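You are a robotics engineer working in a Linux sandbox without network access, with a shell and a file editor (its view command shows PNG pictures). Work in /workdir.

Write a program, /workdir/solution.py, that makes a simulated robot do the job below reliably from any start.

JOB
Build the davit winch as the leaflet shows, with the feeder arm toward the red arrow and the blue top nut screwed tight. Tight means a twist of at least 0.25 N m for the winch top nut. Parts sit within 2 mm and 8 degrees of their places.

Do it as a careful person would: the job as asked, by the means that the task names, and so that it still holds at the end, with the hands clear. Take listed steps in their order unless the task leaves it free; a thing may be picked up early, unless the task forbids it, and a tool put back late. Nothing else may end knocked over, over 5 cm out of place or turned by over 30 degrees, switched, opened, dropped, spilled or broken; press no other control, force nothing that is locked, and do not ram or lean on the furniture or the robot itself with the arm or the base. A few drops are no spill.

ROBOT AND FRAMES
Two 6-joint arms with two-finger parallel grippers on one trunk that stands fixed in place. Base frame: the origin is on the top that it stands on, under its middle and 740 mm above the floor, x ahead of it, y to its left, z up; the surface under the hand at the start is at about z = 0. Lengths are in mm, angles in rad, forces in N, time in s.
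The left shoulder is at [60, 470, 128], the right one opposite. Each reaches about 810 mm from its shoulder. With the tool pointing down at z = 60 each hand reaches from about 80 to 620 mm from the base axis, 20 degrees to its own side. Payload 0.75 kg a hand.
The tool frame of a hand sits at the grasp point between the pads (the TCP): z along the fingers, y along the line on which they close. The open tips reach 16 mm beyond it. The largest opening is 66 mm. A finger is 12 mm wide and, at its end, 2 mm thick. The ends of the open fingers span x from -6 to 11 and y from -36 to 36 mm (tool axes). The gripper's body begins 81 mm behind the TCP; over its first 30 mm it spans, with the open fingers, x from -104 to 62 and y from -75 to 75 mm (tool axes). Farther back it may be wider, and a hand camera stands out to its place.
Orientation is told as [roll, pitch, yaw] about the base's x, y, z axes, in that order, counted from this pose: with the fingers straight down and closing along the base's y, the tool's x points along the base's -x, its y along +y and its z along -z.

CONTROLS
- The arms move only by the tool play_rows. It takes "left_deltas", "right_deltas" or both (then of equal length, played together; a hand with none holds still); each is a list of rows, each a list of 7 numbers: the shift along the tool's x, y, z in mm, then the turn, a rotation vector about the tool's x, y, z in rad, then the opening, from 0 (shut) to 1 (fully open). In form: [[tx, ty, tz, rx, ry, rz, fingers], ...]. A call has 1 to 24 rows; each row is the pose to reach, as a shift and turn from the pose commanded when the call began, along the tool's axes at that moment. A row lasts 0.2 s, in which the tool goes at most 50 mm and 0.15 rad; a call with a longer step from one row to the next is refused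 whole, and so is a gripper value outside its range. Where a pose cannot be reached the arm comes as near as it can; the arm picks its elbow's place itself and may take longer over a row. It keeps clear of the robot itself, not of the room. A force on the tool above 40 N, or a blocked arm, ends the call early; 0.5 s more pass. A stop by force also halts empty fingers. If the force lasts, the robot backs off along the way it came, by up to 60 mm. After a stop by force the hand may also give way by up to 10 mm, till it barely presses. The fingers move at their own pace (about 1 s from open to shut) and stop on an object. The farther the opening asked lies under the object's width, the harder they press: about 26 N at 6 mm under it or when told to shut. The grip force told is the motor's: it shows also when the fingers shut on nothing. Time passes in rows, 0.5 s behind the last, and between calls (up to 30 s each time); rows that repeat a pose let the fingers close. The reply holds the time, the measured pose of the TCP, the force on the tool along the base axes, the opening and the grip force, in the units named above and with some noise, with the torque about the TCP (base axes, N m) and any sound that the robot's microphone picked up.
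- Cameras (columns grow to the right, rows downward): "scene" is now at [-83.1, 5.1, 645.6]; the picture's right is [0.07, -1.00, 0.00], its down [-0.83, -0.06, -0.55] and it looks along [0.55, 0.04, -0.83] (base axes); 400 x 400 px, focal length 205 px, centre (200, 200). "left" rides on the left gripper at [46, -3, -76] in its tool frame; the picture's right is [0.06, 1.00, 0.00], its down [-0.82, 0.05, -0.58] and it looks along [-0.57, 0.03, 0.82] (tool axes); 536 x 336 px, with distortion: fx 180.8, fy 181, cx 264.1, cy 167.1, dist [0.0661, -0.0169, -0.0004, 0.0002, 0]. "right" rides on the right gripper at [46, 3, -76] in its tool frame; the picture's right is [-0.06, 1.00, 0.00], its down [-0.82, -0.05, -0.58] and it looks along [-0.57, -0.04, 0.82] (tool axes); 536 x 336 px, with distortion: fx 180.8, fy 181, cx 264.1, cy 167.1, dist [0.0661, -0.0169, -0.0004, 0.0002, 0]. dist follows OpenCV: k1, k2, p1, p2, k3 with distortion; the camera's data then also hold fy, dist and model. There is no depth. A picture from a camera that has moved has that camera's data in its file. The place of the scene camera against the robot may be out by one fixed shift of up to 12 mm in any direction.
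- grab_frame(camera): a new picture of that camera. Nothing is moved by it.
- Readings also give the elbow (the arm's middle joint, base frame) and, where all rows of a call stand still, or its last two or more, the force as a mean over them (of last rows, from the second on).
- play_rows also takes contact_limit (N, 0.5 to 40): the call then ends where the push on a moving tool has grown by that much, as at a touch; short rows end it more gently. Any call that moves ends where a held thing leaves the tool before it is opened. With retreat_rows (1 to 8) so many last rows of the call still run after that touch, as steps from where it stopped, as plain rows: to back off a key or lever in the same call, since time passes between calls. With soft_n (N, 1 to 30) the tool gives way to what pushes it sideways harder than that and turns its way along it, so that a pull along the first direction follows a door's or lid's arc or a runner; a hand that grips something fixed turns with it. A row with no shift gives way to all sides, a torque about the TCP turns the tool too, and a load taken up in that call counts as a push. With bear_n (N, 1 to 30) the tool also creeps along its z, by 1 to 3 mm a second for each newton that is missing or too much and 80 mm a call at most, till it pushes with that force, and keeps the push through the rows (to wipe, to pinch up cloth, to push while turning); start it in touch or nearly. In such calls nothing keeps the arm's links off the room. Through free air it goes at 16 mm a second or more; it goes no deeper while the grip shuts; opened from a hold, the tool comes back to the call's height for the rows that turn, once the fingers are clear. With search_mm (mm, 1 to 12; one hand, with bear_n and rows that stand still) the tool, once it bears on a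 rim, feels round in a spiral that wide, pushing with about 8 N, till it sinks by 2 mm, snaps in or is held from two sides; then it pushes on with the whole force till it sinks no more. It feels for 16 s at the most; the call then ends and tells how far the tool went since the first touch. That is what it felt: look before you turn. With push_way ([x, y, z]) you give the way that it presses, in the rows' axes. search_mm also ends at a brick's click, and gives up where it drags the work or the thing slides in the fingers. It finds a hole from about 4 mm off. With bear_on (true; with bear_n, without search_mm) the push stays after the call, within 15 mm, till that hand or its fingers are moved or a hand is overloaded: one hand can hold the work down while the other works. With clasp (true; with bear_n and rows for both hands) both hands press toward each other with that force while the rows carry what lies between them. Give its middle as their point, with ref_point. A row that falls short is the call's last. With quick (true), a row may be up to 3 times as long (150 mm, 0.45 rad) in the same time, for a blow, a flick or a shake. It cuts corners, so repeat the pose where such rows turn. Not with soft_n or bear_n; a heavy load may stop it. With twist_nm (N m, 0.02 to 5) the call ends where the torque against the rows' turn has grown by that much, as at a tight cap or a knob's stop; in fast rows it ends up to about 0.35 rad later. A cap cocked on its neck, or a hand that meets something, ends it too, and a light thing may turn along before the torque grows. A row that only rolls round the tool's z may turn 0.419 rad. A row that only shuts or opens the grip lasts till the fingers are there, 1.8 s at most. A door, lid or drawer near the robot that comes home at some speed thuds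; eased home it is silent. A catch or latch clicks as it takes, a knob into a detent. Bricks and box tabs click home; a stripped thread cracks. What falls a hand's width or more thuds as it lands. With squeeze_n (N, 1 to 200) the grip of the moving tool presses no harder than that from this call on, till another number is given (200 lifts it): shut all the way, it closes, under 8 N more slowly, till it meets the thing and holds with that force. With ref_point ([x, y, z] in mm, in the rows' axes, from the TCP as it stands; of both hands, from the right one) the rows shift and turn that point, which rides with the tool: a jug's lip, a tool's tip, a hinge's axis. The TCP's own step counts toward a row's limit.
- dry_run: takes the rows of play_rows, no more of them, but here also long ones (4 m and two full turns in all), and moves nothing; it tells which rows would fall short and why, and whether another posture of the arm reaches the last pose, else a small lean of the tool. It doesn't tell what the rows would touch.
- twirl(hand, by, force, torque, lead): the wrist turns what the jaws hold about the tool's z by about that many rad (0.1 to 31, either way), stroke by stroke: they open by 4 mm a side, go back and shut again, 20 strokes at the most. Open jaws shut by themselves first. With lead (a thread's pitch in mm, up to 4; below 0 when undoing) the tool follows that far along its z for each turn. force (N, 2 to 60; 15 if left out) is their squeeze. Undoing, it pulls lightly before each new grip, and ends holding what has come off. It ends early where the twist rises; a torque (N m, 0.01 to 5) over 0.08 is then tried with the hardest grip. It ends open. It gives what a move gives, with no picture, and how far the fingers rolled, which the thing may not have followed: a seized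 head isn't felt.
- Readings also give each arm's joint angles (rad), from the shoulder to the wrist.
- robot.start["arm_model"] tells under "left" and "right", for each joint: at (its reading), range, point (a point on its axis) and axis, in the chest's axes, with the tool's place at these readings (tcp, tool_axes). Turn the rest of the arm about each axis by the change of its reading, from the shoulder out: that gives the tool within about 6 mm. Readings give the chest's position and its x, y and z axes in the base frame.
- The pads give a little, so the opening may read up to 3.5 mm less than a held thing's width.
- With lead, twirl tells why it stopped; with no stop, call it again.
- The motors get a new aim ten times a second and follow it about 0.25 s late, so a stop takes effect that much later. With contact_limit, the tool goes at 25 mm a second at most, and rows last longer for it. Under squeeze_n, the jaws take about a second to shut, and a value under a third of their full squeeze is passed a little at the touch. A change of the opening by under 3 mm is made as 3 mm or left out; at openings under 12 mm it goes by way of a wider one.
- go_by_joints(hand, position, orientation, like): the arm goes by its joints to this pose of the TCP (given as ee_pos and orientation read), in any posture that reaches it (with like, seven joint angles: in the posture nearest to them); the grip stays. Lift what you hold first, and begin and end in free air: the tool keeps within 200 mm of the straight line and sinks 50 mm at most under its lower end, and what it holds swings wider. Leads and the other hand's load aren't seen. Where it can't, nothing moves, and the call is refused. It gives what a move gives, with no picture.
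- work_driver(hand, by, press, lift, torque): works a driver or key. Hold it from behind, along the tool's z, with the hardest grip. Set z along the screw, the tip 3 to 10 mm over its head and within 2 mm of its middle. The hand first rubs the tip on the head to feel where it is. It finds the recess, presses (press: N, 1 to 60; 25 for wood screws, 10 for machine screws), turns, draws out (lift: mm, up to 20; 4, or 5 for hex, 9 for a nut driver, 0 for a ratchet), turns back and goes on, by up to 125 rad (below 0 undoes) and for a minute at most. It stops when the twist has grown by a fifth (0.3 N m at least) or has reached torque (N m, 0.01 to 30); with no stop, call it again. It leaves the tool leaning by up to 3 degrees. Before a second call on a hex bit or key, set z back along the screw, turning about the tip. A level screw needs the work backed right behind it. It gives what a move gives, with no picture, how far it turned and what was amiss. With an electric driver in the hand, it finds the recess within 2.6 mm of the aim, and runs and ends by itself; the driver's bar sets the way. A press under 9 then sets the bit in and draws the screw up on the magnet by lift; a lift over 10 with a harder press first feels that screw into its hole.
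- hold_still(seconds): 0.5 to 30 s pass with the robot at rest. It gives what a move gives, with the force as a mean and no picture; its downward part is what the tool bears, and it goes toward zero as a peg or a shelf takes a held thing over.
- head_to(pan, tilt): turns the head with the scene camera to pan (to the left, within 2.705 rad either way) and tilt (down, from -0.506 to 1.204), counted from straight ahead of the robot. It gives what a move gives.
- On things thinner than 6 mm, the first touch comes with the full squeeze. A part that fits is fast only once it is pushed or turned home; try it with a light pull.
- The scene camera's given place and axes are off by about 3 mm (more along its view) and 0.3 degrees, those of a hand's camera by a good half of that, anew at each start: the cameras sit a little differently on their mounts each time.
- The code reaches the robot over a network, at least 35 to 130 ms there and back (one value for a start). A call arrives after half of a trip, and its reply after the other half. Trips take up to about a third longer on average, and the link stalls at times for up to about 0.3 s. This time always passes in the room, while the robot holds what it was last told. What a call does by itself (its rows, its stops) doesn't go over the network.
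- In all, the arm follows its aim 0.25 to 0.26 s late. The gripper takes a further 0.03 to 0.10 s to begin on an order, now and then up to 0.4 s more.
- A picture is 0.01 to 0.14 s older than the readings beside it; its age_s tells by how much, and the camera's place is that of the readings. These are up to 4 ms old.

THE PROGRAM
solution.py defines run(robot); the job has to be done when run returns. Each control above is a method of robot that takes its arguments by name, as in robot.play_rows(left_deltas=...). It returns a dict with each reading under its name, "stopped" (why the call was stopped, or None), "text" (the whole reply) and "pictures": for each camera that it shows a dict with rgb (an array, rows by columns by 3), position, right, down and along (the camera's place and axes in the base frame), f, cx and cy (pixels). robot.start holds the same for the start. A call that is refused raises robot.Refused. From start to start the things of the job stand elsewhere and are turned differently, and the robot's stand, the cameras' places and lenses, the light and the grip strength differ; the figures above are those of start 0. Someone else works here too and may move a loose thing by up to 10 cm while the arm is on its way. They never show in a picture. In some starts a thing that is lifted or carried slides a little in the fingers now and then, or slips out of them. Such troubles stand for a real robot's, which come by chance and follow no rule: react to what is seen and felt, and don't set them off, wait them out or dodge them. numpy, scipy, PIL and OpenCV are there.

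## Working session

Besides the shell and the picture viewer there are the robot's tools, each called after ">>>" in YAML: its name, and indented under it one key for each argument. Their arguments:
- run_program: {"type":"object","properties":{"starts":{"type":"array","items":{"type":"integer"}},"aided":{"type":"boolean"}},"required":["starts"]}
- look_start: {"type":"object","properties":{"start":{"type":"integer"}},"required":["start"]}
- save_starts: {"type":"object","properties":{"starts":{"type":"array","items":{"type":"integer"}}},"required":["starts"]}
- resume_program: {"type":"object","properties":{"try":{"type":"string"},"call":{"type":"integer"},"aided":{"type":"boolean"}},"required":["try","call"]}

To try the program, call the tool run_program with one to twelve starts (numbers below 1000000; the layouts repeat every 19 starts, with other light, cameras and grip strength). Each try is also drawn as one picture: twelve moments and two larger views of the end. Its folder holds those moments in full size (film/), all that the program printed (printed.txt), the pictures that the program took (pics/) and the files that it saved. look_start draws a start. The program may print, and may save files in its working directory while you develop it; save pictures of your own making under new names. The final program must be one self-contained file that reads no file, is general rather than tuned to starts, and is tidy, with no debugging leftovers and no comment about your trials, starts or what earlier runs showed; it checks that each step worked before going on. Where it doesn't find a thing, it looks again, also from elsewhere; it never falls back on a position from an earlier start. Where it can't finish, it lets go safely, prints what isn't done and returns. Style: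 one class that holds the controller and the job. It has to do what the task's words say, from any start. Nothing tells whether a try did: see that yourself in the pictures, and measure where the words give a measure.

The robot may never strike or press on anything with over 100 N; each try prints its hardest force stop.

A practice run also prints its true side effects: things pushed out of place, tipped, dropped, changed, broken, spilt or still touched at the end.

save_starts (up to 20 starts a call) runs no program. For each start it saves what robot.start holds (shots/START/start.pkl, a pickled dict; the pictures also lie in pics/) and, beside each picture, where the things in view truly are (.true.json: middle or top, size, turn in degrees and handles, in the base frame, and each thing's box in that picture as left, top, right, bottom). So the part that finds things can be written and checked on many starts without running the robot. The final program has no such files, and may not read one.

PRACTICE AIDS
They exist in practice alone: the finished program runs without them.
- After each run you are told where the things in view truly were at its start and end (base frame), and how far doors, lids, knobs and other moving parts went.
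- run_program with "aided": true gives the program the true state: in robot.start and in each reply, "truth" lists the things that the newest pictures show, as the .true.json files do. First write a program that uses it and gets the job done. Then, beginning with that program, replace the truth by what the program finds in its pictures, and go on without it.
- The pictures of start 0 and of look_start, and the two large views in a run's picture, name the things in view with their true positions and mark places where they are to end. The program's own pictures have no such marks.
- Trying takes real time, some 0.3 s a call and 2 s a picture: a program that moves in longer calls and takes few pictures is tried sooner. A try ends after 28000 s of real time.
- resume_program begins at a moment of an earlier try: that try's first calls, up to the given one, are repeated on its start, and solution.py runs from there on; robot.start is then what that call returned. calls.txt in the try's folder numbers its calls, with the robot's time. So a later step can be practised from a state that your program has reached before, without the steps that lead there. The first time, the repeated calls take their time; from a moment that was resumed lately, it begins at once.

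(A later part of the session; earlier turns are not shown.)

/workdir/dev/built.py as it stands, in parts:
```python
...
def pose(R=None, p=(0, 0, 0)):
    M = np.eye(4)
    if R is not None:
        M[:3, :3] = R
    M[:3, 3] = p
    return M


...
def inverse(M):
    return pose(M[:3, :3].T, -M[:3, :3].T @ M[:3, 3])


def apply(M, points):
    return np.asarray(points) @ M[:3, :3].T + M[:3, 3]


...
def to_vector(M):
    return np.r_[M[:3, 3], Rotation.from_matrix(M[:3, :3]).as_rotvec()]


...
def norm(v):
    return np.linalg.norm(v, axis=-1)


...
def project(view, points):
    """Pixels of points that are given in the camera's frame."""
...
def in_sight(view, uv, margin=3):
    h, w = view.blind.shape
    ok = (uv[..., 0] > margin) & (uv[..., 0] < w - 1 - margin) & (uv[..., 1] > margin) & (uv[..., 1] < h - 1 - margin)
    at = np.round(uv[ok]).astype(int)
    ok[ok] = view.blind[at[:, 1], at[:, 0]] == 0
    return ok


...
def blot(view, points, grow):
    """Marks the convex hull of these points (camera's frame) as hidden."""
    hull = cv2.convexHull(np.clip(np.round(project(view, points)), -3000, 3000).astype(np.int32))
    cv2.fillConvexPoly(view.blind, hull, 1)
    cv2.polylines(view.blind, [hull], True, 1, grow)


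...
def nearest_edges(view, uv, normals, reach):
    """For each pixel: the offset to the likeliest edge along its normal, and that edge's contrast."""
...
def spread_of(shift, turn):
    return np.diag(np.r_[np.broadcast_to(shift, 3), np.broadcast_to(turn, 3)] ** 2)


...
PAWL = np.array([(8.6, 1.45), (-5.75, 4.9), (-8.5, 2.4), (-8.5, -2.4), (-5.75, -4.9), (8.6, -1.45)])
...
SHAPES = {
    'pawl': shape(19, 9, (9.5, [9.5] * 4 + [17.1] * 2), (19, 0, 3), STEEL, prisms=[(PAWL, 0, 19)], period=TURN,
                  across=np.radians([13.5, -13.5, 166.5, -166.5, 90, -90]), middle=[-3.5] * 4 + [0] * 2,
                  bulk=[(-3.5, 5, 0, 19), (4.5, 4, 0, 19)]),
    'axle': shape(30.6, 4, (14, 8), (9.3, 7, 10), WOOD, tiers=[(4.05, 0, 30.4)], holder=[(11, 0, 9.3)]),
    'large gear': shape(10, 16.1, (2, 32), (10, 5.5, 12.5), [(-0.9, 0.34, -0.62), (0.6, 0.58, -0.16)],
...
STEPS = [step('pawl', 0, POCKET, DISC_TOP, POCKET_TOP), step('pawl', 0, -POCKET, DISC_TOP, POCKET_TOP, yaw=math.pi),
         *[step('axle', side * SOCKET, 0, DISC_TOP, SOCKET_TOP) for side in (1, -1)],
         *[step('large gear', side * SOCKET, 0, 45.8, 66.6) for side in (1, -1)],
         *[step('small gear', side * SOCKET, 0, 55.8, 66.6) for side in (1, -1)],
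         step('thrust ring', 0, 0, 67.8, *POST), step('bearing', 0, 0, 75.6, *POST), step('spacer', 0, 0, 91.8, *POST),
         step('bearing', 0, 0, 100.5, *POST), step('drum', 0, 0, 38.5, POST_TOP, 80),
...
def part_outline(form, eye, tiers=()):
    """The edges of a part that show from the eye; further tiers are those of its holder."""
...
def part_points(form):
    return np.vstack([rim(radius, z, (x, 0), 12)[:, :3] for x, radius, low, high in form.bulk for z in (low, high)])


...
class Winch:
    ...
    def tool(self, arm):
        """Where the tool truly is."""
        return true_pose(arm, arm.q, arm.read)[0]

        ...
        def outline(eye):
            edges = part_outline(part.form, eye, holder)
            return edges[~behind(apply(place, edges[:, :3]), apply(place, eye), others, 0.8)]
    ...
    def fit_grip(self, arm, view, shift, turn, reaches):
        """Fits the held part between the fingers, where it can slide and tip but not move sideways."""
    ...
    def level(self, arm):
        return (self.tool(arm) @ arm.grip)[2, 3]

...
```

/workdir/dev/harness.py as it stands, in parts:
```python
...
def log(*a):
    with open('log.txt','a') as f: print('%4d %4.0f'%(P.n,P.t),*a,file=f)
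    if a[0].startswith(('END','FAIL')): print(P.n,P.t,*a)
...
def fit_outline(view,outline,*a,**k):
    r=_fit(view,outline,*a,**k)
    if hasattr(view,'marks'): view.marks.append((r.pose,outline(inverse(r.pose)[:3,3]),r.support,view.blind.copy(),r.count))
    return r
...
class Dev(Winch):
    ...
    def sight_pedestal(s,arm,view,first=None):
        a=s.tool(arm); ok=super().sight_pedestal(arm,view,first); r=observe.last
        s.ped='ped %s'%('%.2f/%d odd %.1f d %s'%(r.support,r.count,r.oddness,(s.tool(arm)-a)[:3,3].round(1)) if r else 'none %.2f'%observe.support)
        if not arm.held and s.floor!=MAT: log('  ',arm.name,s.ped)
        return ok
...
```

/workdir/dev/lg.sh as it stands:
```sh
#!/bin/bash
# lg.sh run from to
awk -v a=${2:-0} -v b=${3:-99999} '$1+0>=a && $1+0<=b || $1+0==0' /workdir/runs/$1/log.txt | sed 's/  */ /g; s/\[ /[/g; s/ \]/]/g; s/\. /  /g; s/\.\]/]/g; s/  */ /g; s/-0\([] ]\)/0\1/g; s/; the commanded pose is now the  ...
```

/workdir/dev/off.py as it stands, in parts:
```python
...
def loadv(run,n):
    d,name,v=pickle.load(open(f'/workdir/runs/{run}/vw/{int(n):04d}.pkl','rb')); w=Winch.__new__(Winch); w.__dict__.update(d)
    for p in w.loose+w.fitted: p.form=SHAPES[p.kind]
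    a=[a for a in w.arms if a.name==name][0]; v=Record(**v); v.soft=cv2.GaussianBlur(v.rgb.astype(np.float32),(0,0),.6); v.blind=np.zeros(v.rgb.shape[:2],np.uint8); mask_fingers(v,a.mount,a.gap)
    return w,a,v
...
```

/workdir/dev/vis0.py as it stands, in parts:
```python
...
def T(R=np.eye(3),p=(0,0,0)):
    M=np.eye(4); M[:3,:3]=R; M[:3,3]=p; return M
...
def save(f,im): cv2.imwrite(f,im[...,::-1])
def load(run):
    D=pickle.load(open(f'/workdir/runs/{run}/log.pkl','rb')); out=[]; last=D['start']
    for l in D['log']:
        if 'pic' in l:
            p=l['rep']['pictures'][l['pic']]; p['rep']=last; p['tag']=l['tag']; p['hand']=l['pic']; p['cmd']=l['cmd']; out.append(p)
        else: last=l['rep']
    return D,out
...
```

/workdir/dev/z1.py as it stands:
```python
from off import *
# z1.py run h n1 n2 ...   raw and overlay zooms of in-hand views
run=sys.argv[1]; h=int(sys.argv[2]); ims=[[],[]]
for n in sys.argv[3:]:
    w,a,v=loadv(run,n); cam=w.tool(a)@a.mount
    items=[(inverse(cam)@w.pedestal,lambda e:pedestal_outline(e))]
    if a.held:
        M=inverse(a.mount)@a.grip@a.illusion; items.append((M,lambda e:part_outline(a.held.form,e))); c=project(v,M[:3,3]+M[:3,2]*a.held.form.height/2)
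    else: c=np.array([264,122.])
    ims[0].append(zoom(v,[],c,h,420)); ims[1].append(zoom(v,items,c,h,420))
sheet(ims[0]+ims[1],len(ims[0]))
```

```bash
cd /workdir/dev; cat > s3.py <<'E'
from off import *
import collections,re
# replay of grip estimators; the check is the part's offset once it is in its guide
def holds(run):
    plans=[]
    for l in open(f'/workdir/runs/{run}/log.txt'):
        m=re.search(r'PLAN (.*) (left|right) cost.*to \[(.*)\]',l)
        if m: plans.append((int(l.split()[0]),m[1],np.array(m[3].split(),float)))
    ns=sorted(int(f[-8:-4]) for f in glob.glob(f'/workdir/runs/{run}/vw/*.pkl'))
    for (n0,kind,to),nxt in zip(plans,plans[1:]+[(9999,)]):
        if to[2]<10: continue
        seq=[]
        for n in ns:
            if n0<n<=nxt[0]:
                w,a,v=loadv(run,n)
                if not a.held or a.gap<3: continue
                st=min((s for s in STEPS if s.kind==kind),key=lambda s:norm((w.pedestal@s.seat)[:3,3]-to))
                seq.append((n,w,a,v))
                if len(seq)>2 and w.level(a)<st.gates[0]-3: yield kind,st,seq; break
def V0(w,a,v,k): pass
def near(w,a,v,s,t):
    f=w.fit_grip(a,v,s,t,(4,3,2,1.5)); return f
def take(a,f): a.grip,a.illusion=f.grip,inverse(f.grip)@a.mount@f.pose
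def mk(s,t,later=None):
    def V(w,a,v,k):
        if k==0:
            f=near(w,a,v,s,t); a.seen=f.support
            if f.support>.5: take(a,f)
        elif later:
            f=near(w,a,v,*later)
            if f.support>max(.5,a.seen-.1): take(a,f); a.seen=f.support
    return V
def old(w,a,v,k):
    fresh=k==0
    fit=w.fit_grip(a,v,*((0.5,0.01,(4,3,2,1.5)) if fresh else (0.05,0.001,(2,1.5))))
    slid=w.fit_grip(a,v,3.0,0.12,(8,6,4,3,2,1.5))
    if slid.support>fit.support+.2 and slid.count>fit.count+5: fit,fresh=slid,True
    if fresh and fit.support>.5: take(a,fit)
VS=dict(none=V0,old=old,f05=mk(.5,.01),f1=mk(1,.01),f2=mk(2,.015),f05l=mk(.5,.01,(.3,.004)),f1l=mk(1,.01,(.3,.004)),f1ll=mk(1,.01,(.6,.006)))
R=collections.defaultdict(list)
for d in sorted(glob.glob('/workdir/runs/%s_start*'%sys.argv[1])):
    run=d.split('/')[-1]
    for kind,st,seq in holds(run):
        n,w,a,v=seq[-1]; v2=Record(**v.__dict__); v2.blind=v.blind.copy()
        blot(v2,apply(inverse(a.mount)@a.grip@a.illusion,part_points(a.held.form)),5); w.sight_pedestal(a,v2); T=w.tool(a); row=[]
        g0=seq[0][2].grip.copy(); saved=[(x[2].grip,x[2].illusion) for x in seq]
        for name,V in VS.items():
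            g,il,seen=g0,np.eye(4),0
            for k,(n,w,a,v) in enumerate(seq[:-1]):
                a.grip,a.illusion,a.seen=g,il,seen; V(w,a,v,k); g,il,seen=a.grip,a.illusion,a.seen
            o=(T@g-w.pedestal@st.seat)[:2,3]; h=T[:2,1]/norm(T[:2,1]); row.append([o@(h[1],-h[0]),o@h])
        R[kind].append((run,n,row))
pickle.dump(dict(R),open('/tmp/s3.pkl','wb'))
print(list(VS))
for k,v in R.items():
    x=np.array([r[2] for r in v]); print('%-12s'%k,len(v),'x mean',x[...,0].mean(0).round(1),'rms',np.sqrt((x[...,0]**2).mean(0)).round(1),'y',np.sqrt((x[...,1]**2).mean(0)).round(1)[:3])
E
time python3 s3.py 019
```

```text
['none', 'old', 'f05', 'f1', 'f2', 'f05l', 'f1l', 'f1ll']
pawl         24 x mean [-81.7 -81.  -81.4 -81.2 -80.8 -81.5 -81.2 -81.2] rms [165.5 164.9 165.2 164.9 164.5 165.2 164.9 164.9] y [117.2 117.1 117.1]
axle         18 x mean [0.2 1.6 0.6 1.  1.5 0.7 1.1 1.2] rms [1.1 2.1 1.3 1.8 2.3 1.4 1.8 1.7] y [0.8 0.8 0.8]
large gear   18 x mean [-0.2  0.1  0.1  0.1  0.1  0.1  0.1  0.1] rms [0.8 0.7 0.7 0.8 0.8 0.7 0.8 0.7] y [0.6 0.6 0.6]
small gear   18 x mean [-0.1  0.   0.   0.   0.1  0.   0.   0.1] rms [0.8 0.7 0.7 0.7 0.8 0.7 0.7 0.7] y [0.7 0.7 0.7]
thrust ring  9 x mean [-0.6 -0.2 -0.2 -0.1 -0.  -0.2 -0.2 -0.1] rms [0.7 0.3 0.3 0.2 0.3 0.3 0.3 0.2] y [0.5 0.5 0.5]
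bearing      18 x mean [-0.6 -0.4 -0.4 -0.3 -0.2 -0.4 -0.3 -0.3] rms [0.9 0.7 0.7 0.6 0.6 0.7 0.7 0.6] y [0.7 0.7 0.7]
spacer       9 x mean [-0.5 -0.3 -0.3 -0.3 -0.2 -0.3 -0.3 -0.3] rms [0.8 0.8 0.8 0.9 1.  0.9 0.9 0.9] y [1. 1. 1.]
drum         9 x mean [-0.7 -0.3 -0.3 -0.5 -0.6 -0.4 -0.6 -0.6] rms [1.2 0.8 0.8 0.9 1.1 0.8 1.  1. ] y [0.7 0.6 0.6]
black jaw    9 x mean [-0.6 -0.6 -0.6 -0.7 -0.7 -0.6 -0.6 -0.6] rms [1.1 0.9 0.9 1.  1.  0.9 0.9 0.9] y [0.7 0.7 0.7]
grey jaw     9 x mean [ 0.1 -0.2 -0.2 -0.4 -0.4 -0.2 -0.3 -0.2] rms [0.8 0.8 0.8 0.8 0.7 0.8 0.7 0.7] y [0.5 0.5 0.5]
feeder arm   9 x mean [-0.1  0.3  0.3  0.1 -0.1  0.3  0.1 -0. ] rms [0.6 0.8 0.8 0.7 0.6 0.8 0.7 0.7] y [0.5 0.5 0.5]
spindle      9 x mean [-2.  -0.3 -2.1 -1.9 -1.8 -2.1 -1.8 -1.5] rms [2.7 0.6 2.9 3.  2.9 2.9 3.1 3. ] y [0.7 0.6 0.7]
top nut      9 x mean [-0.2 -0.1 -0.1 -0.2 -0.5 -0.2 -0.3 -0.3] rms [0.4 0.4 0.4 0.4 0.6 0.4 0.4 0.4] y [0.5 0.5 0.5]
real	2m29.895s
user	2m28.114s
sys	0m1.043s
```

```bash
cd /workdir/dev; python3 -c "
import pickle,numpy as np
np.set_printoptions(precision=1,suppress=True,linewidth=200)
R=pickle.load(open('/tmp/s3.pkl','rb'))
for k in ('pawl','axle','spindle'):
    for r in R[k]:
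        x=np.array(r[2])
        if abs(x).max()<15: print(k,r[0][9:],r[1],x[:,0],'y',x[[0,2],1])
"; W=150 ./lg.sh 019_start3 648 672 | grep -v ' part '; python3 z1.py 019_start3 75 651 653 655 657 659;  python3 -c "
from PIL import Image
im=Image.open('/tmp/m1.png'); im.resize((im.width*8//10,im.height*8//10)).save('/tmp/m1.png')"
```

```text
pawl 0 57 [1.4 2.  1.6 1.9 2.3 1.6 1.9 1.9] y [-0.4 -0.2]
pawl 0 105 [0.9 1.4 0.9 0.9 0.8 0.9 0.9 0.9] y [-0.1  0.1]
pawl 1 45 [1.7 1.5 1.5 1.8 2.2 1.4 1.8 1.8] y [-0.6 -0.4]
pawl 1 96 [1.8 1.9 1.9 2.  2.4 1.8 2.  2. ] y [0.3 0.3]
pawl 11 57 [2.3 2.5 2.8 3.1 3.3 2.9 3.1 3.1] y [-0.2 -0.1]
pawl 11 84 [1.3 0.8 1.4 1.4 1.3 1.2 1.2 1.3] y [0.6 0.5]
pawl 14 51 [ 0.1  0.9 -0.4 -0.1  0.2 -0.4 -0.2 -0.1] y [-0.4 -0.4]
pawl 14 103 [2.2 2.3 2.3 2.4 2.3 2.4 2.4 2.5] y [-0.1  0. ]
pawl 2 55 [0.4 0.5 0.5 0.7 0.9 0.4 0.7 0.7] y [-0.3 -0.2]
pawl 2 105 [-0.3 -0.6  0.2  0.4  0.7  0.2  0.4  0.3] y [-0.1  0.1]
pawl 3 57 [1.3 1.9 1.6 1.9 2.1 1.6 1.9 1.9] y [-0.4 -0.3]
pawl 3 106 [0.6 1.1 1.1 1.1 1.  1.1 1.  0.9] y [-0.1  0.1]
pawl 4 53 [2.6 3.  2.8 3.2 3.7 2.7 3.1 3.1] y [-0.5 -0.4]
pawl 4 82 [3.9 7.6 3.8 3.6 3.1 3.8 3.5 3.6] y [0.7 0.6]
pawl 5 55 [0.8 2.3 1.4 1.8 2.3 1.4 1.8 2.1] y [-0.6 -0.5]
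pawl 5 89 [1.8 1.9 1.9 1.8 1.7 1.8 1.7 1.7] y [0.8 0.7]
pawl 8 53 [0.6 2.5 1.1 1.6 2.2 1.  1.6 1.6] y [-0.4 -0.3]
pawl 8 103 [0.8 1.  1.  1.  1.1 1.  1.  1. ] y [0.2 0.2]
axle 0 134 [-0.9  1.3 -0.9 -0.9  0.6 -0.9 -0.9 -0. ] y [-0.3 -0.3]
axle 0 160 [0.4 0.8 0.8 1.1 1.7 0.8 1.1 1.1] y [0. 0.]
axle 1 127 [-2.5  1.4 -2.5 -2.5 -2.6 -2.5 -2.5 -1.1] y [3.1 3.1]
axle 1 211 [-0.2  0.5  0.5  1.   1.7  0.7  1.   1. ] y [-0. -0.]
axle 11 113 [0.2 1.9 0.7 1.2 1.7 1.1 1.3 1.3] y [-0.4 -0.4]
axle 11 149 [0.  0.7 0.7 1.2 2.1 0.7 1.2 1.2] y [0. 0.]
axle 14 134 [0.8 1.1 1.1 1.9 2.8 1.4 1.9 1.9] y [-0.2 -0.2]
axle 14 165 [-1.1  0.3 -0.9 -0.5  0.2 -0.9 -0.2 -0. ] y [0.1 0. ]
axle 2 135 [1.7 4.3 2.1 2.5 3.1 2.2 2.9 2.8] y [-0.4 -0.4]
axle 2 164 [0.1 0.7 0.7 1.2 1.9 0.8 1.1 1.1] y [0.1 0.1]
axle 3 132 [ 0.3  1.7  0.4  0.9 -0.2  0.7  0.9  1. ] y [-0.2 -0.2]
axle 3 158 [0.4 0.7 0.7 1.  1.6 0.7 0.9 1. ] y [0.3 0.2]
axle 4 114 [ 0.1  2.   0.3  0.3 -0.1  0.6  0.6  0.6] y [-0.1 -0.1]
axle 4 143 [2.5 5.1 2.5 4.4 5.3 2.5 4.4 4.4] y [0. 0.]
axle 5 122 [2.  4.  2.7 2.9 3.4 2.7 2.9 2.9] y [-0.2 -0.2]
axle 5 151 [-0.2 -0.  -0.   0.1  0.5 -0.2 -0.1 -0. ] y [-0. -0.]
axle 8 139 [0.  2.  0.  0.8 1.6 0.3 0.8 0.9] y [-0.3 -0.3]
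axle 8 166 [ 0.7 -0.5  1.1  1.7  2.3  1.2  1.7  1.7] y [0.1 0.1]
spindle 0 587 [-2.7  0.4 -2.7 -2.7 -3.8 -2.7 -2.7 -2.7] y [0.8 0.8]
spindle 1 671 [-5.  -1.2 -5.  -5.  -5.  -5.2 -5.2 -5.3] y [0. 0.]
spindle 11 602 [0.5 0.5 0.5 1.6 1.8 0.5 1.6 1.6] y [1.1 1.1]
spindle 14 640 [-0.1 -0.1 -0.1  0.5 -0.1 -0.1  1.6  2. ] y [0. 0.]
spindle 2 637 [-2.5 -0.5 -2.5 -4.8 -2.5 -2.5 -4.8 -4.8] y [-1.3 -1.3]
spindle 3 661 [-2.7 -0.2 -4.6 -2.7 -4.4 -4.6 -2.8 -0.6] y [-0.6 -0.8]
spindle 4 581 [0.1 0.1 0.1 0.1 0.2 0.2 0.1 0.1] y [0.9 0.5]
spindle 5 610 [-2.  -0.8 -0.8 -0.7 -0.6 -0.7 -0.6 -0.5] y [-0.2 -0.3]
spindle 8 594 [-3.7 -0.7 -3.7 -3.7 -2.1 -3.7 -3.7 -3.7] y [-0.3 -0.3]
 649 867 nudge z 101.4 miss [-0.5 0.5 0.9] [0 0.1 -0.3]
 651 869 gap 0 -> 20.9 24.3
 652 871 straight z 162.7 miss [-0.4 1.1 -1] [0 0 0.1] F [-0.1, -1.9, -8.2]
 653 871 watch ['0.62/40', '0.75/51'] dgrip [1.9 -0.1 -0.3] [0 1 0] off [-181.7 6.5 -19.2] [1.1 0.4 -15.1] | ped 0.94/65 odd 0.7 d [0 0.2 -0.3]
 654 874 travel left [364 74 291] miss [2.7 0 1.7]
 655 874 watch ['0.44/28', '0.66/43'] dgrip [-4.1 0.7 2] [-0.2 -2 0.5] off [5.3 -4.5 111.2] [-1.6 -1.1 0.1] | ped 0.89/73 odd 0.3 d [0 -0.1 0.2]
 656 876 lower 171.0 -> 180.3 [-0.5 0] [-0.8 0 0.2] F [9 -12 5]
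 657 876 watch ['0.60/39', '0.58/38'] dgrip [0 0 0] [0 0 0] off [-0.1 -0.1 104.5] [-0.7 -0.1 0.2] | ped 0.90/64 odd 0.5 d [0 -0.2 -0.1]
 658 878 lower 166.5 -> 171.0 [-1.1 0.8] [-0.2 0.2 0.3] F [10 -12 7]
 659 878 watch ['0.66/43', '0.66/43'] dgrip [0 0 0] [0 0 0] off [-0.4 0.9 95.3] [-0.2 0.1 0.2] | ped 0.85/51 odd 0.3 d [0.1 0 0.1]
 660 880 lower 163.0 -> 160.5 [-0.4 -0.4] [0.1 0.4 0.3] F [13 -17 8]
 661 880 watch ['0.50/29', '0.53/31'] dgrip [0 0 0] [0 0 0] off [0.1 -0.2 84.9] [0.2 0.3 0.3] | ped 0.84/48 odd 0.4 d [-0.1 0 0]
 662 881 lower 156.0 -> 154.0 [-0.4 0] [0.1 0.4 0.3] F [13 -18 7]
 663 881 watch ['0.55/32', '0.59/34'] dgrip [0 0 0] [0 0 0] off [-0.1 0.2 78.3] [0.2 0.3 0.3] | ped 1.00/47 odd 0.2 d [0 0 -0.1]
 664 883 straight z 187.5 miss [-0.1 0.2 -2.6] [0 0.2 0.3] F [11.0, -14.5, 2.7]
 664 883 lower 81.5 -> 78.9 [-0.4 0.3] [0.1 0.2 0.3] F [11 -14 3]
 665 883 watch ['0.71/15', '0.67/16'] dgrip [0 0 0] [0 0 0] off [0.2 0.6 2.9] [0.1 0 0.3] | ped 1.00/32 odd 0.4 d [0.1 -0.1 -0.2]
 666 885 lower 73.5 -> 75.0 [0.3 0] [0 -0.1 -0.1] F [9 -12 2]
 667 885 watch ['0.75/12', '0.59/10'] dgrip [0 0 0] [0 0 0] off [0.6 0.1 -0.8] [0 -0.1 -0.1] | ped 1.00/31 odd 0.4 d [-0.1 0.1 -0.1]
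 669 888 gap 28.4 -> 28.7 0.1
 670 890 straight z 205.8 miss [0.1 0.1 -2.1] [-0.1 0 0] F [-8.9, 10.8, -6.1]
 671 890 SEEN spindle 0.67/30 [0 0.1 0.1] ped 1.00/36 odd 0.6 d [0.2 0.1 -0.2]
 671 890 SNAP 17
 671 890 PLAN top nut left cost 22.7 link -7 tilt 44.0 yaw -19.1 -49.1 from [682 242] to [251 -103 9] 4.0s
 672 898 travel left [676 244 80] miss [-0.7 0.2 -1.8]Traceback (most recent call last):
  File "/workdir/dev/z1.py", line 5, in <module>
    w,a,v=loadv(run,n); cam=w.tool(a)@a.mount
          ~~~~~^^^^^^^
  File "/workdir/dev/off.py", line 26, in loadv
    d,name,v=pickle.load(open(f'/workdir/runs/{run}/vw/{int(n):04d}.pkl','rb')); w=Winch.__new__(Winch); w.__dict__.update(d)
                         ~~~~^^^^^^^^^^^^^^^^^^^^^^^^^^^^^^^^^^^^^^^^^^^^^^^^^
FileNotFoundError: [Errno 2] No such file or directory: '/workdir/runs/019_start3/vw/0651.pkl'
```

View /tmp/m1.png

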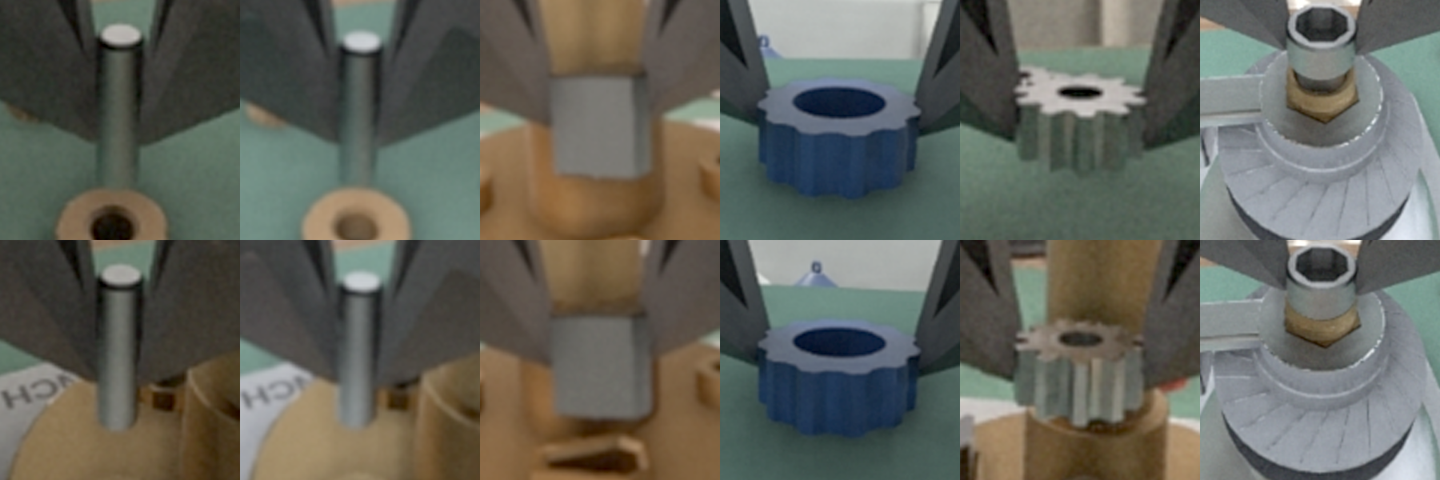

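```bash
cd /workdir/dev; python3 z1.py 019_start3 75 653 655 657 659; cp /tmp/m1.png /tmp/a1.png; cat z3.py | head -20;  W=150 ./lg.sh 019_start3 37 64 | grep -v 'straight\|nudge'
```

```text
from off import *
# z3.py run:n:kind ...  view of a loose part with the expected outline, and what spot_part says
ims=[[],[]]
for arg in sys.argv[1:]:
    run,n,kind=arg.split(':'); w,a,v=loadv(run,n); kind=kind.replace('_',' '); v.camera=w.tool(a)@a.mount
    p=min([p for p in w.loose if p.kind==kind],key=lambda p:norm(p.place[:3,3]-w.tool(a)[:3,3]))
    for hit in spot_part(v,p.form,p.place[:2,3],20,p.place[2,3],2):
        f=w.fit_part(a,v,p,hit.place,2.5); print(arg,(hit.place-p.place)[:2,3],'%.2f'%hit.match,hit.colour,f and (f.support,f.count))
    M=inverse(v.camera)@p.place; c=project(v,M[:3,3]); h=90
    ims[0].append(zoom(v,[],c,h,420)); ims[1].append(zoom(v,[(M,w.outline_of(p,p.place,p.holder))],c,h,420))
sheet(ims[0]+ims[1],len(ims[0]))
 37 105 left ped 0.91/221 odd 0.6 d [-0.3 0 -0.2]
 37 105 found thrust ring [238.9 -28.1] -0.0 1.90
 37 105 found spacer [128.7 -137.8] -0.0 1.79
 37 105 found top nut [681.9 241.7] 15.0 1.73
 37 105 found pawl [171.9 -208.6] 43.9 1.73
 37 105 found bearing [182.2 -84.7] 0.0 1.57
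 37 105 found grey jaw [622.3 181.5] 0.0 1.50
 37 105 found pawl [214.6 -250.7] 45.4 1.68
 37 105 found axle [344.8 -120.5] 0.0 1.72
 37 105 found bearing [129.5 -31.8] -0.0 1.51
 37 105 found black jaw [547.9 107] -0.0 1.43
 37 105 found large gear [259.6 -120.5] 0.0 1.53
 37 105 found axle [302.4 -78] 0.0 1.64
 37 105 found feeder arm [585.1 290.8] 43.6 1.43
 37 105 found spindle [187.6 30.5] -0.0 1.54
 37 105 found small gear [214.1 -166.2] 12.3 1.48
 37 105 found large gear [302.8 -162.8] -0.1 1.39
 37 105 found small gear [256.7 -208.8] 12.2 1.43
 37 105 found drum [458.3 241.1] 0.0 1.18
 37 105 SNAP 00
 37 105 PLAN pawl right cost 5.0 link 211 tilt 36.0 yaw 30.4 31.5 from [172 -209] to [337 100 36] 1.0s
 38 112 travel left [390 480 300] miss [-0.2 -1.4 -2.7]
 39 116 travel right [166 -213 85] miss [-0.9 -0.3 1]
 40 116 part 0.89/73 odd 0.9 at [172.6 -208.6] 45.4 moved [0.7 0] arm [0.1 -0.2 -0.3] | ped none 0.00
 42 118 part 0.91/64 odd 1.6 at [172.6 -208.3] 45.3 moved [0 0.2] arm [-0.4 -0.7 -0.7] | ped none 0.86
 44 119 part 0.97/68 odd 1.0 at [172.8 -208.2] 45.0 moved [0.3 0.2] arm [-0.1 0.4 0] | ped none 0.00
 46 121 part 0.87/61 odd 1.1 at [172.9 -208.1] 44.9 moved [0 0.1] arm [0.2 -0.2 -0.1] | ped none 0.00
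 47 122 gap 0 -> 8.5 24.1
 49 124 watch ['0.76/26', '1.00/34'] dgrip [-0.5 0.4 0.4] [0.5 1.9 0.2] off [-333.8 -100.9 -12.9] [0.6 1.9 -0.3] | ped none 0.00
 50 128 travel right [330 94 94] miss [0.9 -1.6 -0.7]
 51 128 watch ['0.89/31', '0.94/33'] dgrip [0 0 0] [0 0 0] off [0.1 -2.2 30.4] [-0.3 0.2 -0.5] | ped 0.82/129 odd 1.6 d [0.3 -0.2 -1.3]
 52 130 lower 53.2 -> 52.2 [-0.7 -0.7] [0.1 0.1 -0.1] F [1 2 5]
 53 130 watch ['0.91/31', '0.97/32'] dgrip [0 0 0] [0 0 0] off [-0.6 -0.6 15.9] [0 0.1 0] | ped 0.83/118 odd 1.2 d [-0.1 0.1 -0.5]
 54 131 lower 48.7 -> 44.6 [-2.3 -0.6] [0.1 0.6 0] F [-2 -5 3]
 55 131 watch ['0.80/28', '0.86/30'] dgrip [0 0 0] [0 0 0] off [-2 -0.7 8.4] [-0.1 0.6 0] | ped 0.78/101 odd 1.0 d [0.1 -0.2 -0.2]
 56 133 lower 38.2 -> 40.2 [1.1 -0.3] [0.1 0.2 0.2] F [0 1 4]
 57 133 watch ['0.82/18', '0.95/21'] dgrip [0 0 0] [0 0 0] off [1.5 -0.2 4.1] [0.1 0.2 0.2] | ped 0.76/92 odd 0.9 d [-0.1 0.2 -0.1]
 58 135 lower 34.0 -> 36.0 [1.2 -0.5] [0.3 -0.1 0.4] F [2 10 9]
 59 135 watch ['0.75/12', '0.81/13'] dgrip [0 0 0] [0 0 0] off [1.8 -0.5 -0.1] [0.2 -0.2 0.4] | ped 0.75/88 odd 0.4 d [0.1 -0.1 -0.1]
 61 137 gap 16.0 -> 15.5 0.0
 63 139 SEEN pawl 0.88/46 [-0.2 0.1 0.9] ped 0.83/118 odd 0.5 d [0 0 -0.2]
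 63 139 SNAP 01
 63 139 PLAN pawl right cost 9.6 link 249 tilt 10.0 yaw 58.9 58.9 from [215 -251] to [76 -174 9] 5.9s
 64 149 travel right [213 -252 85] miss [-0.1 0.7 1.5]
```

View /tmp/a1.png

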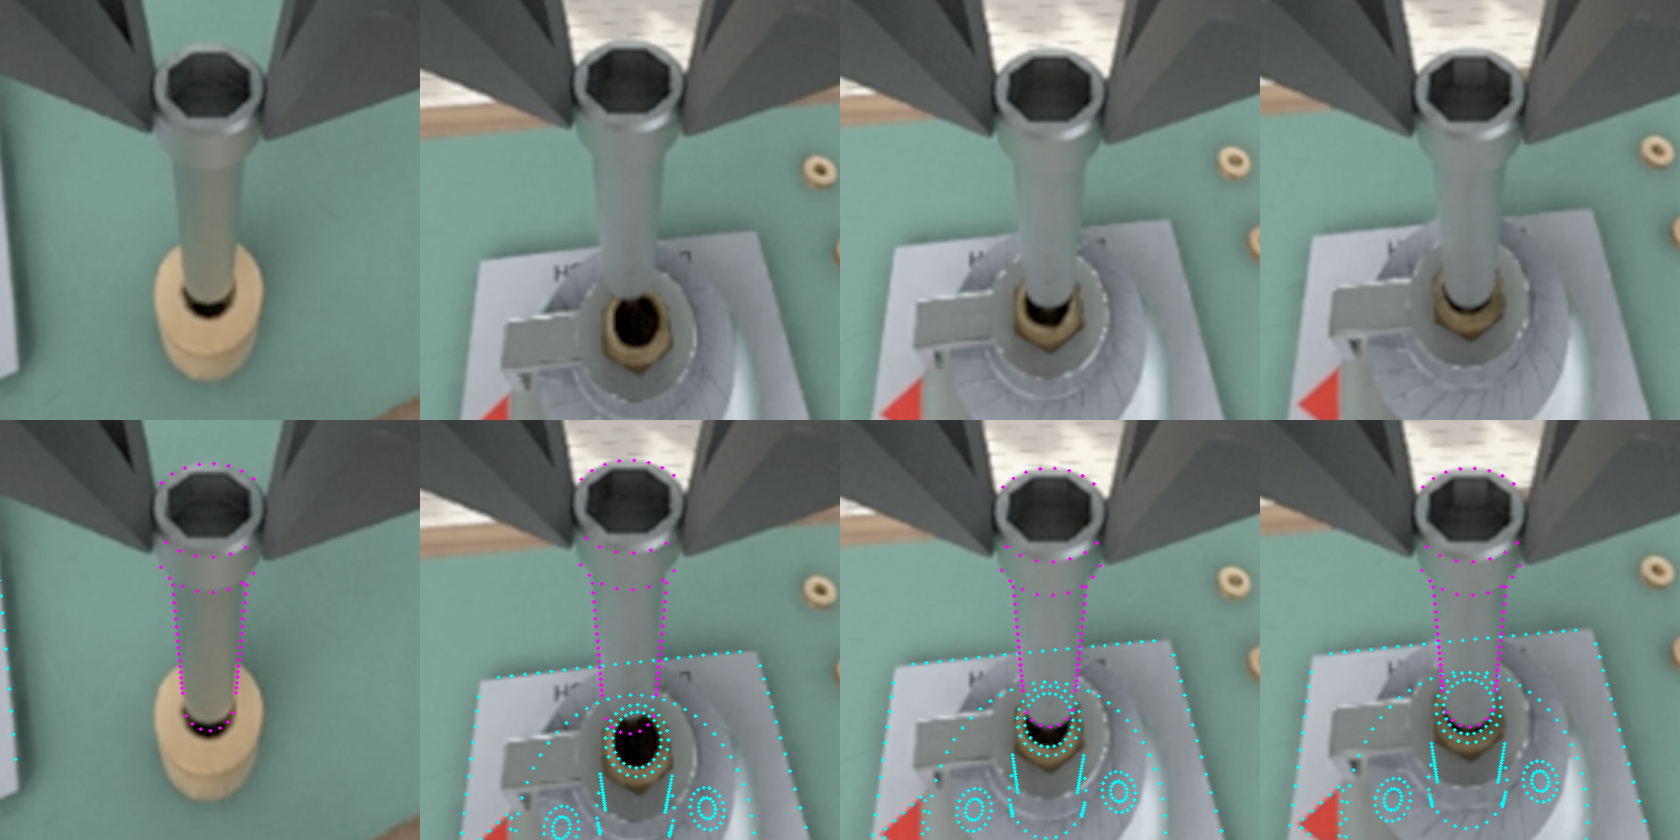

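```bash
cd /workdir/dev; cat > m1.py <<'E'
from off import *
import re,scipy.optimize
def views(pat,kind,which):
    out=[]
    for d in sorted(glob.glob('/workdir/runs/%s_start*'%pat)):
        run=d.split('/')[-1]; cur=None; k=0
        for l in open(d+'/log.txt'):
            m=re.search(r'PLAN (.*) (left|right) cost',l)
            if m: cur=m[1]; k=0
            if cur!=kind: continue
            t=l.split()
            if t[2]=='watch': k+=1
            if (which=='mat' and t[2]=='part') or (which=='hand' and t[2]=='watch' and k in (2,3)) or (which=='seat' and t[2]=='SEEN'):
                w,a,v=loadv(run,t[0])
                if which=='mat':
                    p=min((p for p in w.loose if p.kind==kind),key=lambda p:norm((p.place-w.tool(a))[:2,3])); M=inverse(v.camera)@p.place
                elif which=='hand': M=inverse(a.mount)@a.grip@a.illusion
                out.append((v,M))
    return out
def cost(V,outline,spread):
    c=[];Ms=[]
    for v,M in V:
        f=fit_outline(v,outline,M,spread,(3,2,1.5)); e=outline(inverse(f.pose)[:3,3]); P=apply(f.pose,e[:,:3]); uv=project(v,P); ok=in_sight(v,uv)
        al=project(v,P+.2*e[:,3:6]@f.pose[:3,:3].T)-uv; nr=np.c_[-al[:,1],al[:,0]]/(norm(al)[:,None]+1e-9)
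        o,k=nearest_edges(v,uv[ok],nr[ok],2); c.append(np.where(k>.07,np.minimum(o**2,1),1).mean()); Ms.append(to_vector(inverse(M)@f.pose))
    return np.mean(c),np.mean(Ms,0)
if __name__=='__main__':
    V=views('019','pawl','mat'); H=views('019','pawl','hand'); print(len(V),len(H))
    for s in (.96,1,1.04):
        for h in (18,18.5,19,19.5,20,20.5,21):
            f=Record(**{**SHAPES['pawl'].__dict__,'prisms':[(PAWL*s,0,h)]}); out=lambda e:part_outline(f,e)
            a=cost(V,out,spread_of((1.5,1.5,.7),(.004,.004,.03))); b=cost(H,out,spread_of(1,.005))
            print(s,h,'%.3f'%a[0],a[1][:3],'%.3f'%b[0],b[1][:3])
E
time python3 m1.py
```

```text
124 60
0.96 18 0.350 [-0.05  0.08  0.71] 0.367 [-0.06  0.22  0.44]
0.96 18.5 0.289 [0.03 0.15 0.65] 0.288 [-0.21  0.21  0.34]
0.96 19 0.277 [0.12 0.05 0.28] 0.205 [-0.16  0.2   0.14]
0.96 19.5 0.286 [ 0.04  0.02 -0.06] 0.187 [-0.03  0.16 -0.23]
0.96 20 0.307 [-0.17  0.22 -0.18] 0.250 [-0.05  0.14 -0.56]
0.96 20.5 0.328 [-0.25  0.25 -0.22] 0.327 [-0.12  0.13 -0.75]
0.96 21 0.403 [-0.21  0.11 -0.08] 0.451 [-0.08  0.12 -0.37]
1 18 0.256 [ 0.04 -0.05  0.62] 0.271 [-0.1   0.22  0.61]
1 18.5 0.230 [ 0.17 -0.05  0.32] 0.194 [-0.1   0.17  0.38]
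1 19 0.236 [ 0.15 -0.1   0.01] 0.161 [ 0.03  0.08 -0.04]
1 19.5 0.267 [-0.05 -0.08 -0.19] 0.191 [ 0.18  0.07 -0.38]
1 20 0.303 [-0.24  0.05 -0.3 ] 0.283 [ 0.09  0.1  -0.61]
1 20.5 0.340 [-0.23  0.09 -0.32] 0.374 [-0.05  0.09 -0.5 ]
1 21 0.396 [-0.23  0.02 -0.15] 0.461 [ 0.03  0.05 -0.13]
1.04 18 0.253 [ 0.51 -0.31  0.1 ] 0.207 [-0.02  0.15  0.57]
1.04 18.5 0.253 [ 0.59 -0.33 -0.19] 0.160 [0.1  0.04 0.16]
1.04 19 0.282 [ 0.45 -0.31 -0.37] 0.176 [ 0.25 -0.06 -0.26]
1.04 19.5 0.314 [ 0.17 -0.31 -0.47] 0.248 [ 0.33 -0.01 -0.41]
1.04 20 0.351 [ 0.02 -0.26 -0.61] 0.344 [ 0.05  0.04 -0.55]
1.04 20.5 0.395 [-0.08 -0.13 -0.61] 0.411 [-0.   -0.06 -0.35]
1.04 21 0.447 [ 0.01 -0.17 -0.37] 0.472 [ 0.1  -0.09  0.02]
real	0m52.170s
user	0m51.319s
sys	0m0.920s
```

```bash
cd /workdir/dev; cat > m2.py <<'E'
from m1 import *
def first(pat,kind):
    out=[]
    for d in sorted(glob.glob('/workdir/runs/%s_start*'%pat)):
        run=d.split('/')[-1]; cur=None; k=0
        for l in open(d+'/log.txt'):
            m=re.search(r'PLAN (.*) (left|right) cost',l)
            if m: cur=m[1]; k=0
            t=l.split()
            if cur==kind and t[2]=='watch':
                k+=1
                if k<=3:
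                    w,a,v=loadv(run,t[0])
                    if k==1: M=inverse(a.mount)@a.grip
                    else: out.append((v,M))
    return out
H=first('019','axle'); print(len(H))
for low in (0,.8,1.6,2.4):
    for high in (29.6,30.4,31.2):
        f=Record(**{**SHAPES['axle'].__dict__,'tiers':[(4.05,low,high)]}); b=cost(H,lambda e:part_outline(f,e),spread_of(1,.003))
        print(low,high,'%.3f'%b[0],b[1][:3],norm(b[1][:3]).round(2))
H=first('019','spindle'); print(len(H))
for low in (0,1.5,3,4.5,6):
    for high in (96,97,98):
        f=Record(**{**SHAPES['spindle'].__dict__,'tiers':[(8.05,low,85.5),(10.8,85.5,high)]}); b=cost(H,lambda e:part_outline(f,e),spread_of(1,.003))
        print(low,high,'%.3f'%b[0],b[1][:3],norm(b[1][:3]).round(2))
E
python3 m2.py
```

```text
36
0 29.6 0.347 [ 0.26 -0.06  0.33] 0.43
0 30.4 0.373 [ 0.34 -0.08  0.27] 0.44
0 31.2 0.434 [ 0.21 -0.06  0.3 ] 0.37
0.8 29.6 0.370 [ 0.14 -0.07  0.31] 0.35
0.8 30.4 0.279 [ 0.23 -0.18  0.33] 0.44
0.8 31.2 0.341 [ 0.27 -0.24  0.13] 0.38
1.6 29.6 0.422 [ 0.07 -0.08  0.12] 0.16
1.6 30.4 0.291 [-0.01 -0.12  0.24] 0.27
1.6 31.2 0.291 [ 0.06 -0.11 -0.01] 0.12
2.4 29.6 0.423 [-0.06 -0.12 -0.18] 0.22
2.4 30.4 0.394 [-0.1  -0.03  0.08] 0.13
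2.4 31.2 0.300 [-0.14 -0.01 -0.07] 0.16
18
0 96 0.506 [ 0.13 -0.37 -0.07] 0.4
0 97 0.555 [ 0.03 -0.14 -0.64] 0.65
0 98 0.587 [ 0.05 -0.06 -0.63] 0.64
1.5 96 0.484 [ 0.15 -0.44 -0.13] 0.48
1.5 97 0.526 [ 0.06 -0.21 -0.71] 0.74
1.5 98 0.591 [ 0.06 -0.14 -0.59] 0.61
3 96 0.467 [ 0.13 -0.41 -0.1 ] 0.44
3 97 0.504 [ 0.08 -0.23 -0.73] 0.77
3 98 0.568 [ 0.08 -0.2  -0.49] 0.53
4.5 96 0.468 [ 0.09 -0.3  -0.02] 0.32
4.5 97 0.494 [ 0.05 -0.17 -0.7 ] 0.72
4.5 98 0.551 [ 0.07 -0.17 -0.61] 0.64
6 96 0.467 [ 0.04 -0.19  0.08] 0.21
6 97 0.499 [ 0.03 -0.09 -0.63] 0.64
6 98 0.546 [ 0.05 -0.06 -0.82] 0.82
```

```bash
cd /workdir/dev; W=150 ./lg.sh 019_start3 672 712 | grep -v ' part '; grep -h "PLAN top nut left" ../runs/019*/log.txt | cut -c1-150
```

```text
 672 898 travel left [676 244 80] miss [-0.7 0.2 -1.8]
 674 900 nudge z 37.6 miss [-1.8 -0.4 -0.9] [0.1 0.2 0]
 676 901 nudge z 22.6 miss [-0.8 -0.3 -2] [0.2 0.2 0.1]
 678 903 nudge z 18.6 miss [-1.5 -0.2 -2.6] [0.3 0.5 0.1]
 680 904 nudge z 23.6 miss [-0.2 0.9 -2.7] [0.8 1.7 0.6]
 682 906 nudge z 18.6 miss [0.9 -0.1 0.5] [0.7 1.6 0.5]
 684 908 gap 0 -> 38.8 23.8
 685 910 straight z 46.0 miss [-0.2 -0.7 -1.1] [-0.1 0.1 -0.1] F [0.5, -0.9, -6.9]
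 686 910 watch ['0.16/9', '0.41/24'] dgrip [0 0 0] [0 0 0] off [330.5 444.1 15.3] [-0.4 -0.4 30.2] | ped none 0.00
 687 916 travel left [248 -99 54] miss [-2.3 -0.4 1]
 688 916 watch ['0.25/14', '0.40/23'] dgrip [0 0 0] [0 0 0] off [-1.7 -1.2 25.9] [-0.1 0.1 -0.3] | ped none 0.92
 689 918 lower 15.0 -> 15.7 [-2.9 0] [-0.2 0.1 -0.3] F [0 -3 5]
 690 918 watch ['0.14/8', '0.32/18'] dgrip [0 0 0] [0 0 0] off [-2.1 -0.3 6.6] [-0.1 0.1 -0.3] | ped none 0.91
 691 919 lower 7.0 -> 12.1 [-1.2 -1.6] [-0.7 -0.4 -0.1] F [0 -2 5]
 692 921 lower 4.0 -> 11.8 [-0.3 -2.5] [-0.9 -1.1 -0.2] F [-2 3 9]
 693 921 watch ['0.14/8', '0.33/19'] dgrip [0 0 0] [0 0 0] off [0.4 -2.8 2.5] [-0.8 -1.1 -0.1] | ped none 0.82
 694 923 lower 5.0 -> 12.1 [-0.4 -2.5] [-1.1 -0.4 -0.6] F [0 7 4]
 695 923 watch ['0.14/8', '0.33/19'] dgrip [0 0 0] [0 0 0] off [0.5 -2.6 3] [-1 -0.5 3] | ped none 0.83
 696 925 lower 5.0 -> 11.3 [2.1 -4.5] [0.6 0.4 1.3] F [-3 10 9]
 697 925 watch ['0.02/1', '0.32/18'] dgrip [0 0 0] [0 0 0] off [2.5 -4.7 2.2] [0.6 0.4 -2.1] | ped none 0.50
 698 928 lower 5.0 -> 13.1 [3 -2.6] [-2.5 -2 -1] F [1 4 6]
 699 928 watch ['0.02/1', '0.30/17'] dgrip [0 0 0] [0 0 0] off [3.9 -2.1 3.6] [-2.3 -2.1 7.7] | ped none 0.83
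 700 931 lower 5.0 -> 13.3 [-1.6 0.4] [-1.8 -2.4 0.3] F [2 -12 -7]
 701 931 watch ['0.02/1', '0.32/18'] dgrip [0 0 0] [0 0 0] off [-1.1 0.2 4] [-2 -2.3 -8.3] | ped none 0.50
 702 934 lower 5.0 -> 11.8 [1.3 1.3] [-0.8 -0.1 0.2] F [0 5 4]
 703 934 watch ['0.04/2', '0.95/54'] dgrip [2.3 0 -0.8] [0.2 0.6 -0.2] off [-0.1 2.5 1.4] [-0.6 0.5 0.2] | ped none 0.92
 705 937 gap 52.8 -> 52.8 0.0
 706 939 straight z 57.2 miss [-0.4 -0.1 1.5] [-0.3 0 -0.2] F [0.3, 0.4, -6.5]
 706 939 PLAN top nut right cost 0.8 link 252 tilt 28.0 yaw 160.9 70.9 from [251 -103] to [363 74 159] 1.0s
 707 945 travel left [390 480 300] miss [1.6 0.8 -1.3]
 709 952 travel right [253 -104 81] miss [-0.6 -1 0.2]
 711 954 straight z 48.6 miss [1.2 -0.7 0.5] [0.1 -0.2 0] F [1.2, 0.3, 4.0]
 711 954 nudge z 37.0 miss [1.2 -0.7 0.5] [0.1 -0.2 0]
 597  846 PLAN top nut left cost 9.5 link 16 tilt 44.0 yaw -18.8 -108.8 from [681. 256.] to [250. -94.   9.] 3.5s
 617  876 PLAN top nut left cost 0.3 link 34 tilt 28.0 yaw -78.8 -48.6 from [250. -94.] to [359.  86. 159.] 1.2s
 682  958 PLAN top nut left cost 17.1 link -1 tilt 44.0 yaw -19.1 -109.1 from [673. 243.] to [188. -88.   9.] 4.3s
 709  989 PLAN top nut left cost 16.8 link -0 tilt 44.0 yaw -19.7 -109.7 from [672. 242.] to [188. -88.   9.] 4.1s
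 730 1020 PLAN top nut left cost 0.2 link 22 tilt 20.0 yaw -79.7 -49.0 from [188. -88.] to [351.  75. 159.] 0.8s
 612  790 PLAN top nut left cost 27.5 link -13 tilt 44.0 yaw -19.6 -49.6 from [685. 249.] to [249. -97.   9.] 3.6s
 651  893 PLAN top nut left cost 12.3 link 8 tilt 44.0 yaw -19.3 -109.3 from [678. 242.] to [ 245. -100.    9.] 4.1s
 671  923 PLAN top nut left cost 0.4 link 26 tilt 28.0 yaw -79.3 -49.0 from [ 245. -100.] to [354.  76. 159.] 1.0s
 647  916 PLAN top nut left cost 16.5 link 1 tilt 44.0 yaw -19.4 -49.4 from [687. 244.] to [ 252. -102.    9.] 4.1s
 667  948 PLAN top nut left cost 0.7 link 20 tilt 28.0 yaw -79.4 -49.2 from [ 252. -102.] to [364.  77. 159.] 0.8s
 671  890 PLAN top nut left cost 22.7 link -7 tilt 44.0 yaw -19.1 -49.1 from [682. 242.] to [ 251. -103.    9.] 4.0s
 591  825 PLAN top nut left cost 10.5 link 3 tilt 36.0 yaw -19.7 -49.5 from [687. 231.] to [362.  68. 159.] 4.8s
 619  873 PLAN top nut left cost 17.2 link 1 tilt 44.0 yaw -19.1 -49.1 from [682. 238.] to [ 249. -107.    9.] 3.9s
 604  838 PLAN top nut left cost 14.7 link 4 tilt 44.0 yaw -18.5 -108.5 from [677. 246.] to [245. -95.   9.] 2.9s
 624  868 PLAN top nut left cost 0.4 link 23 tilt 28.0 yaw -78.5 -49.2 from [245. -95.] to [356.  79. 159.] 0.9s
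```

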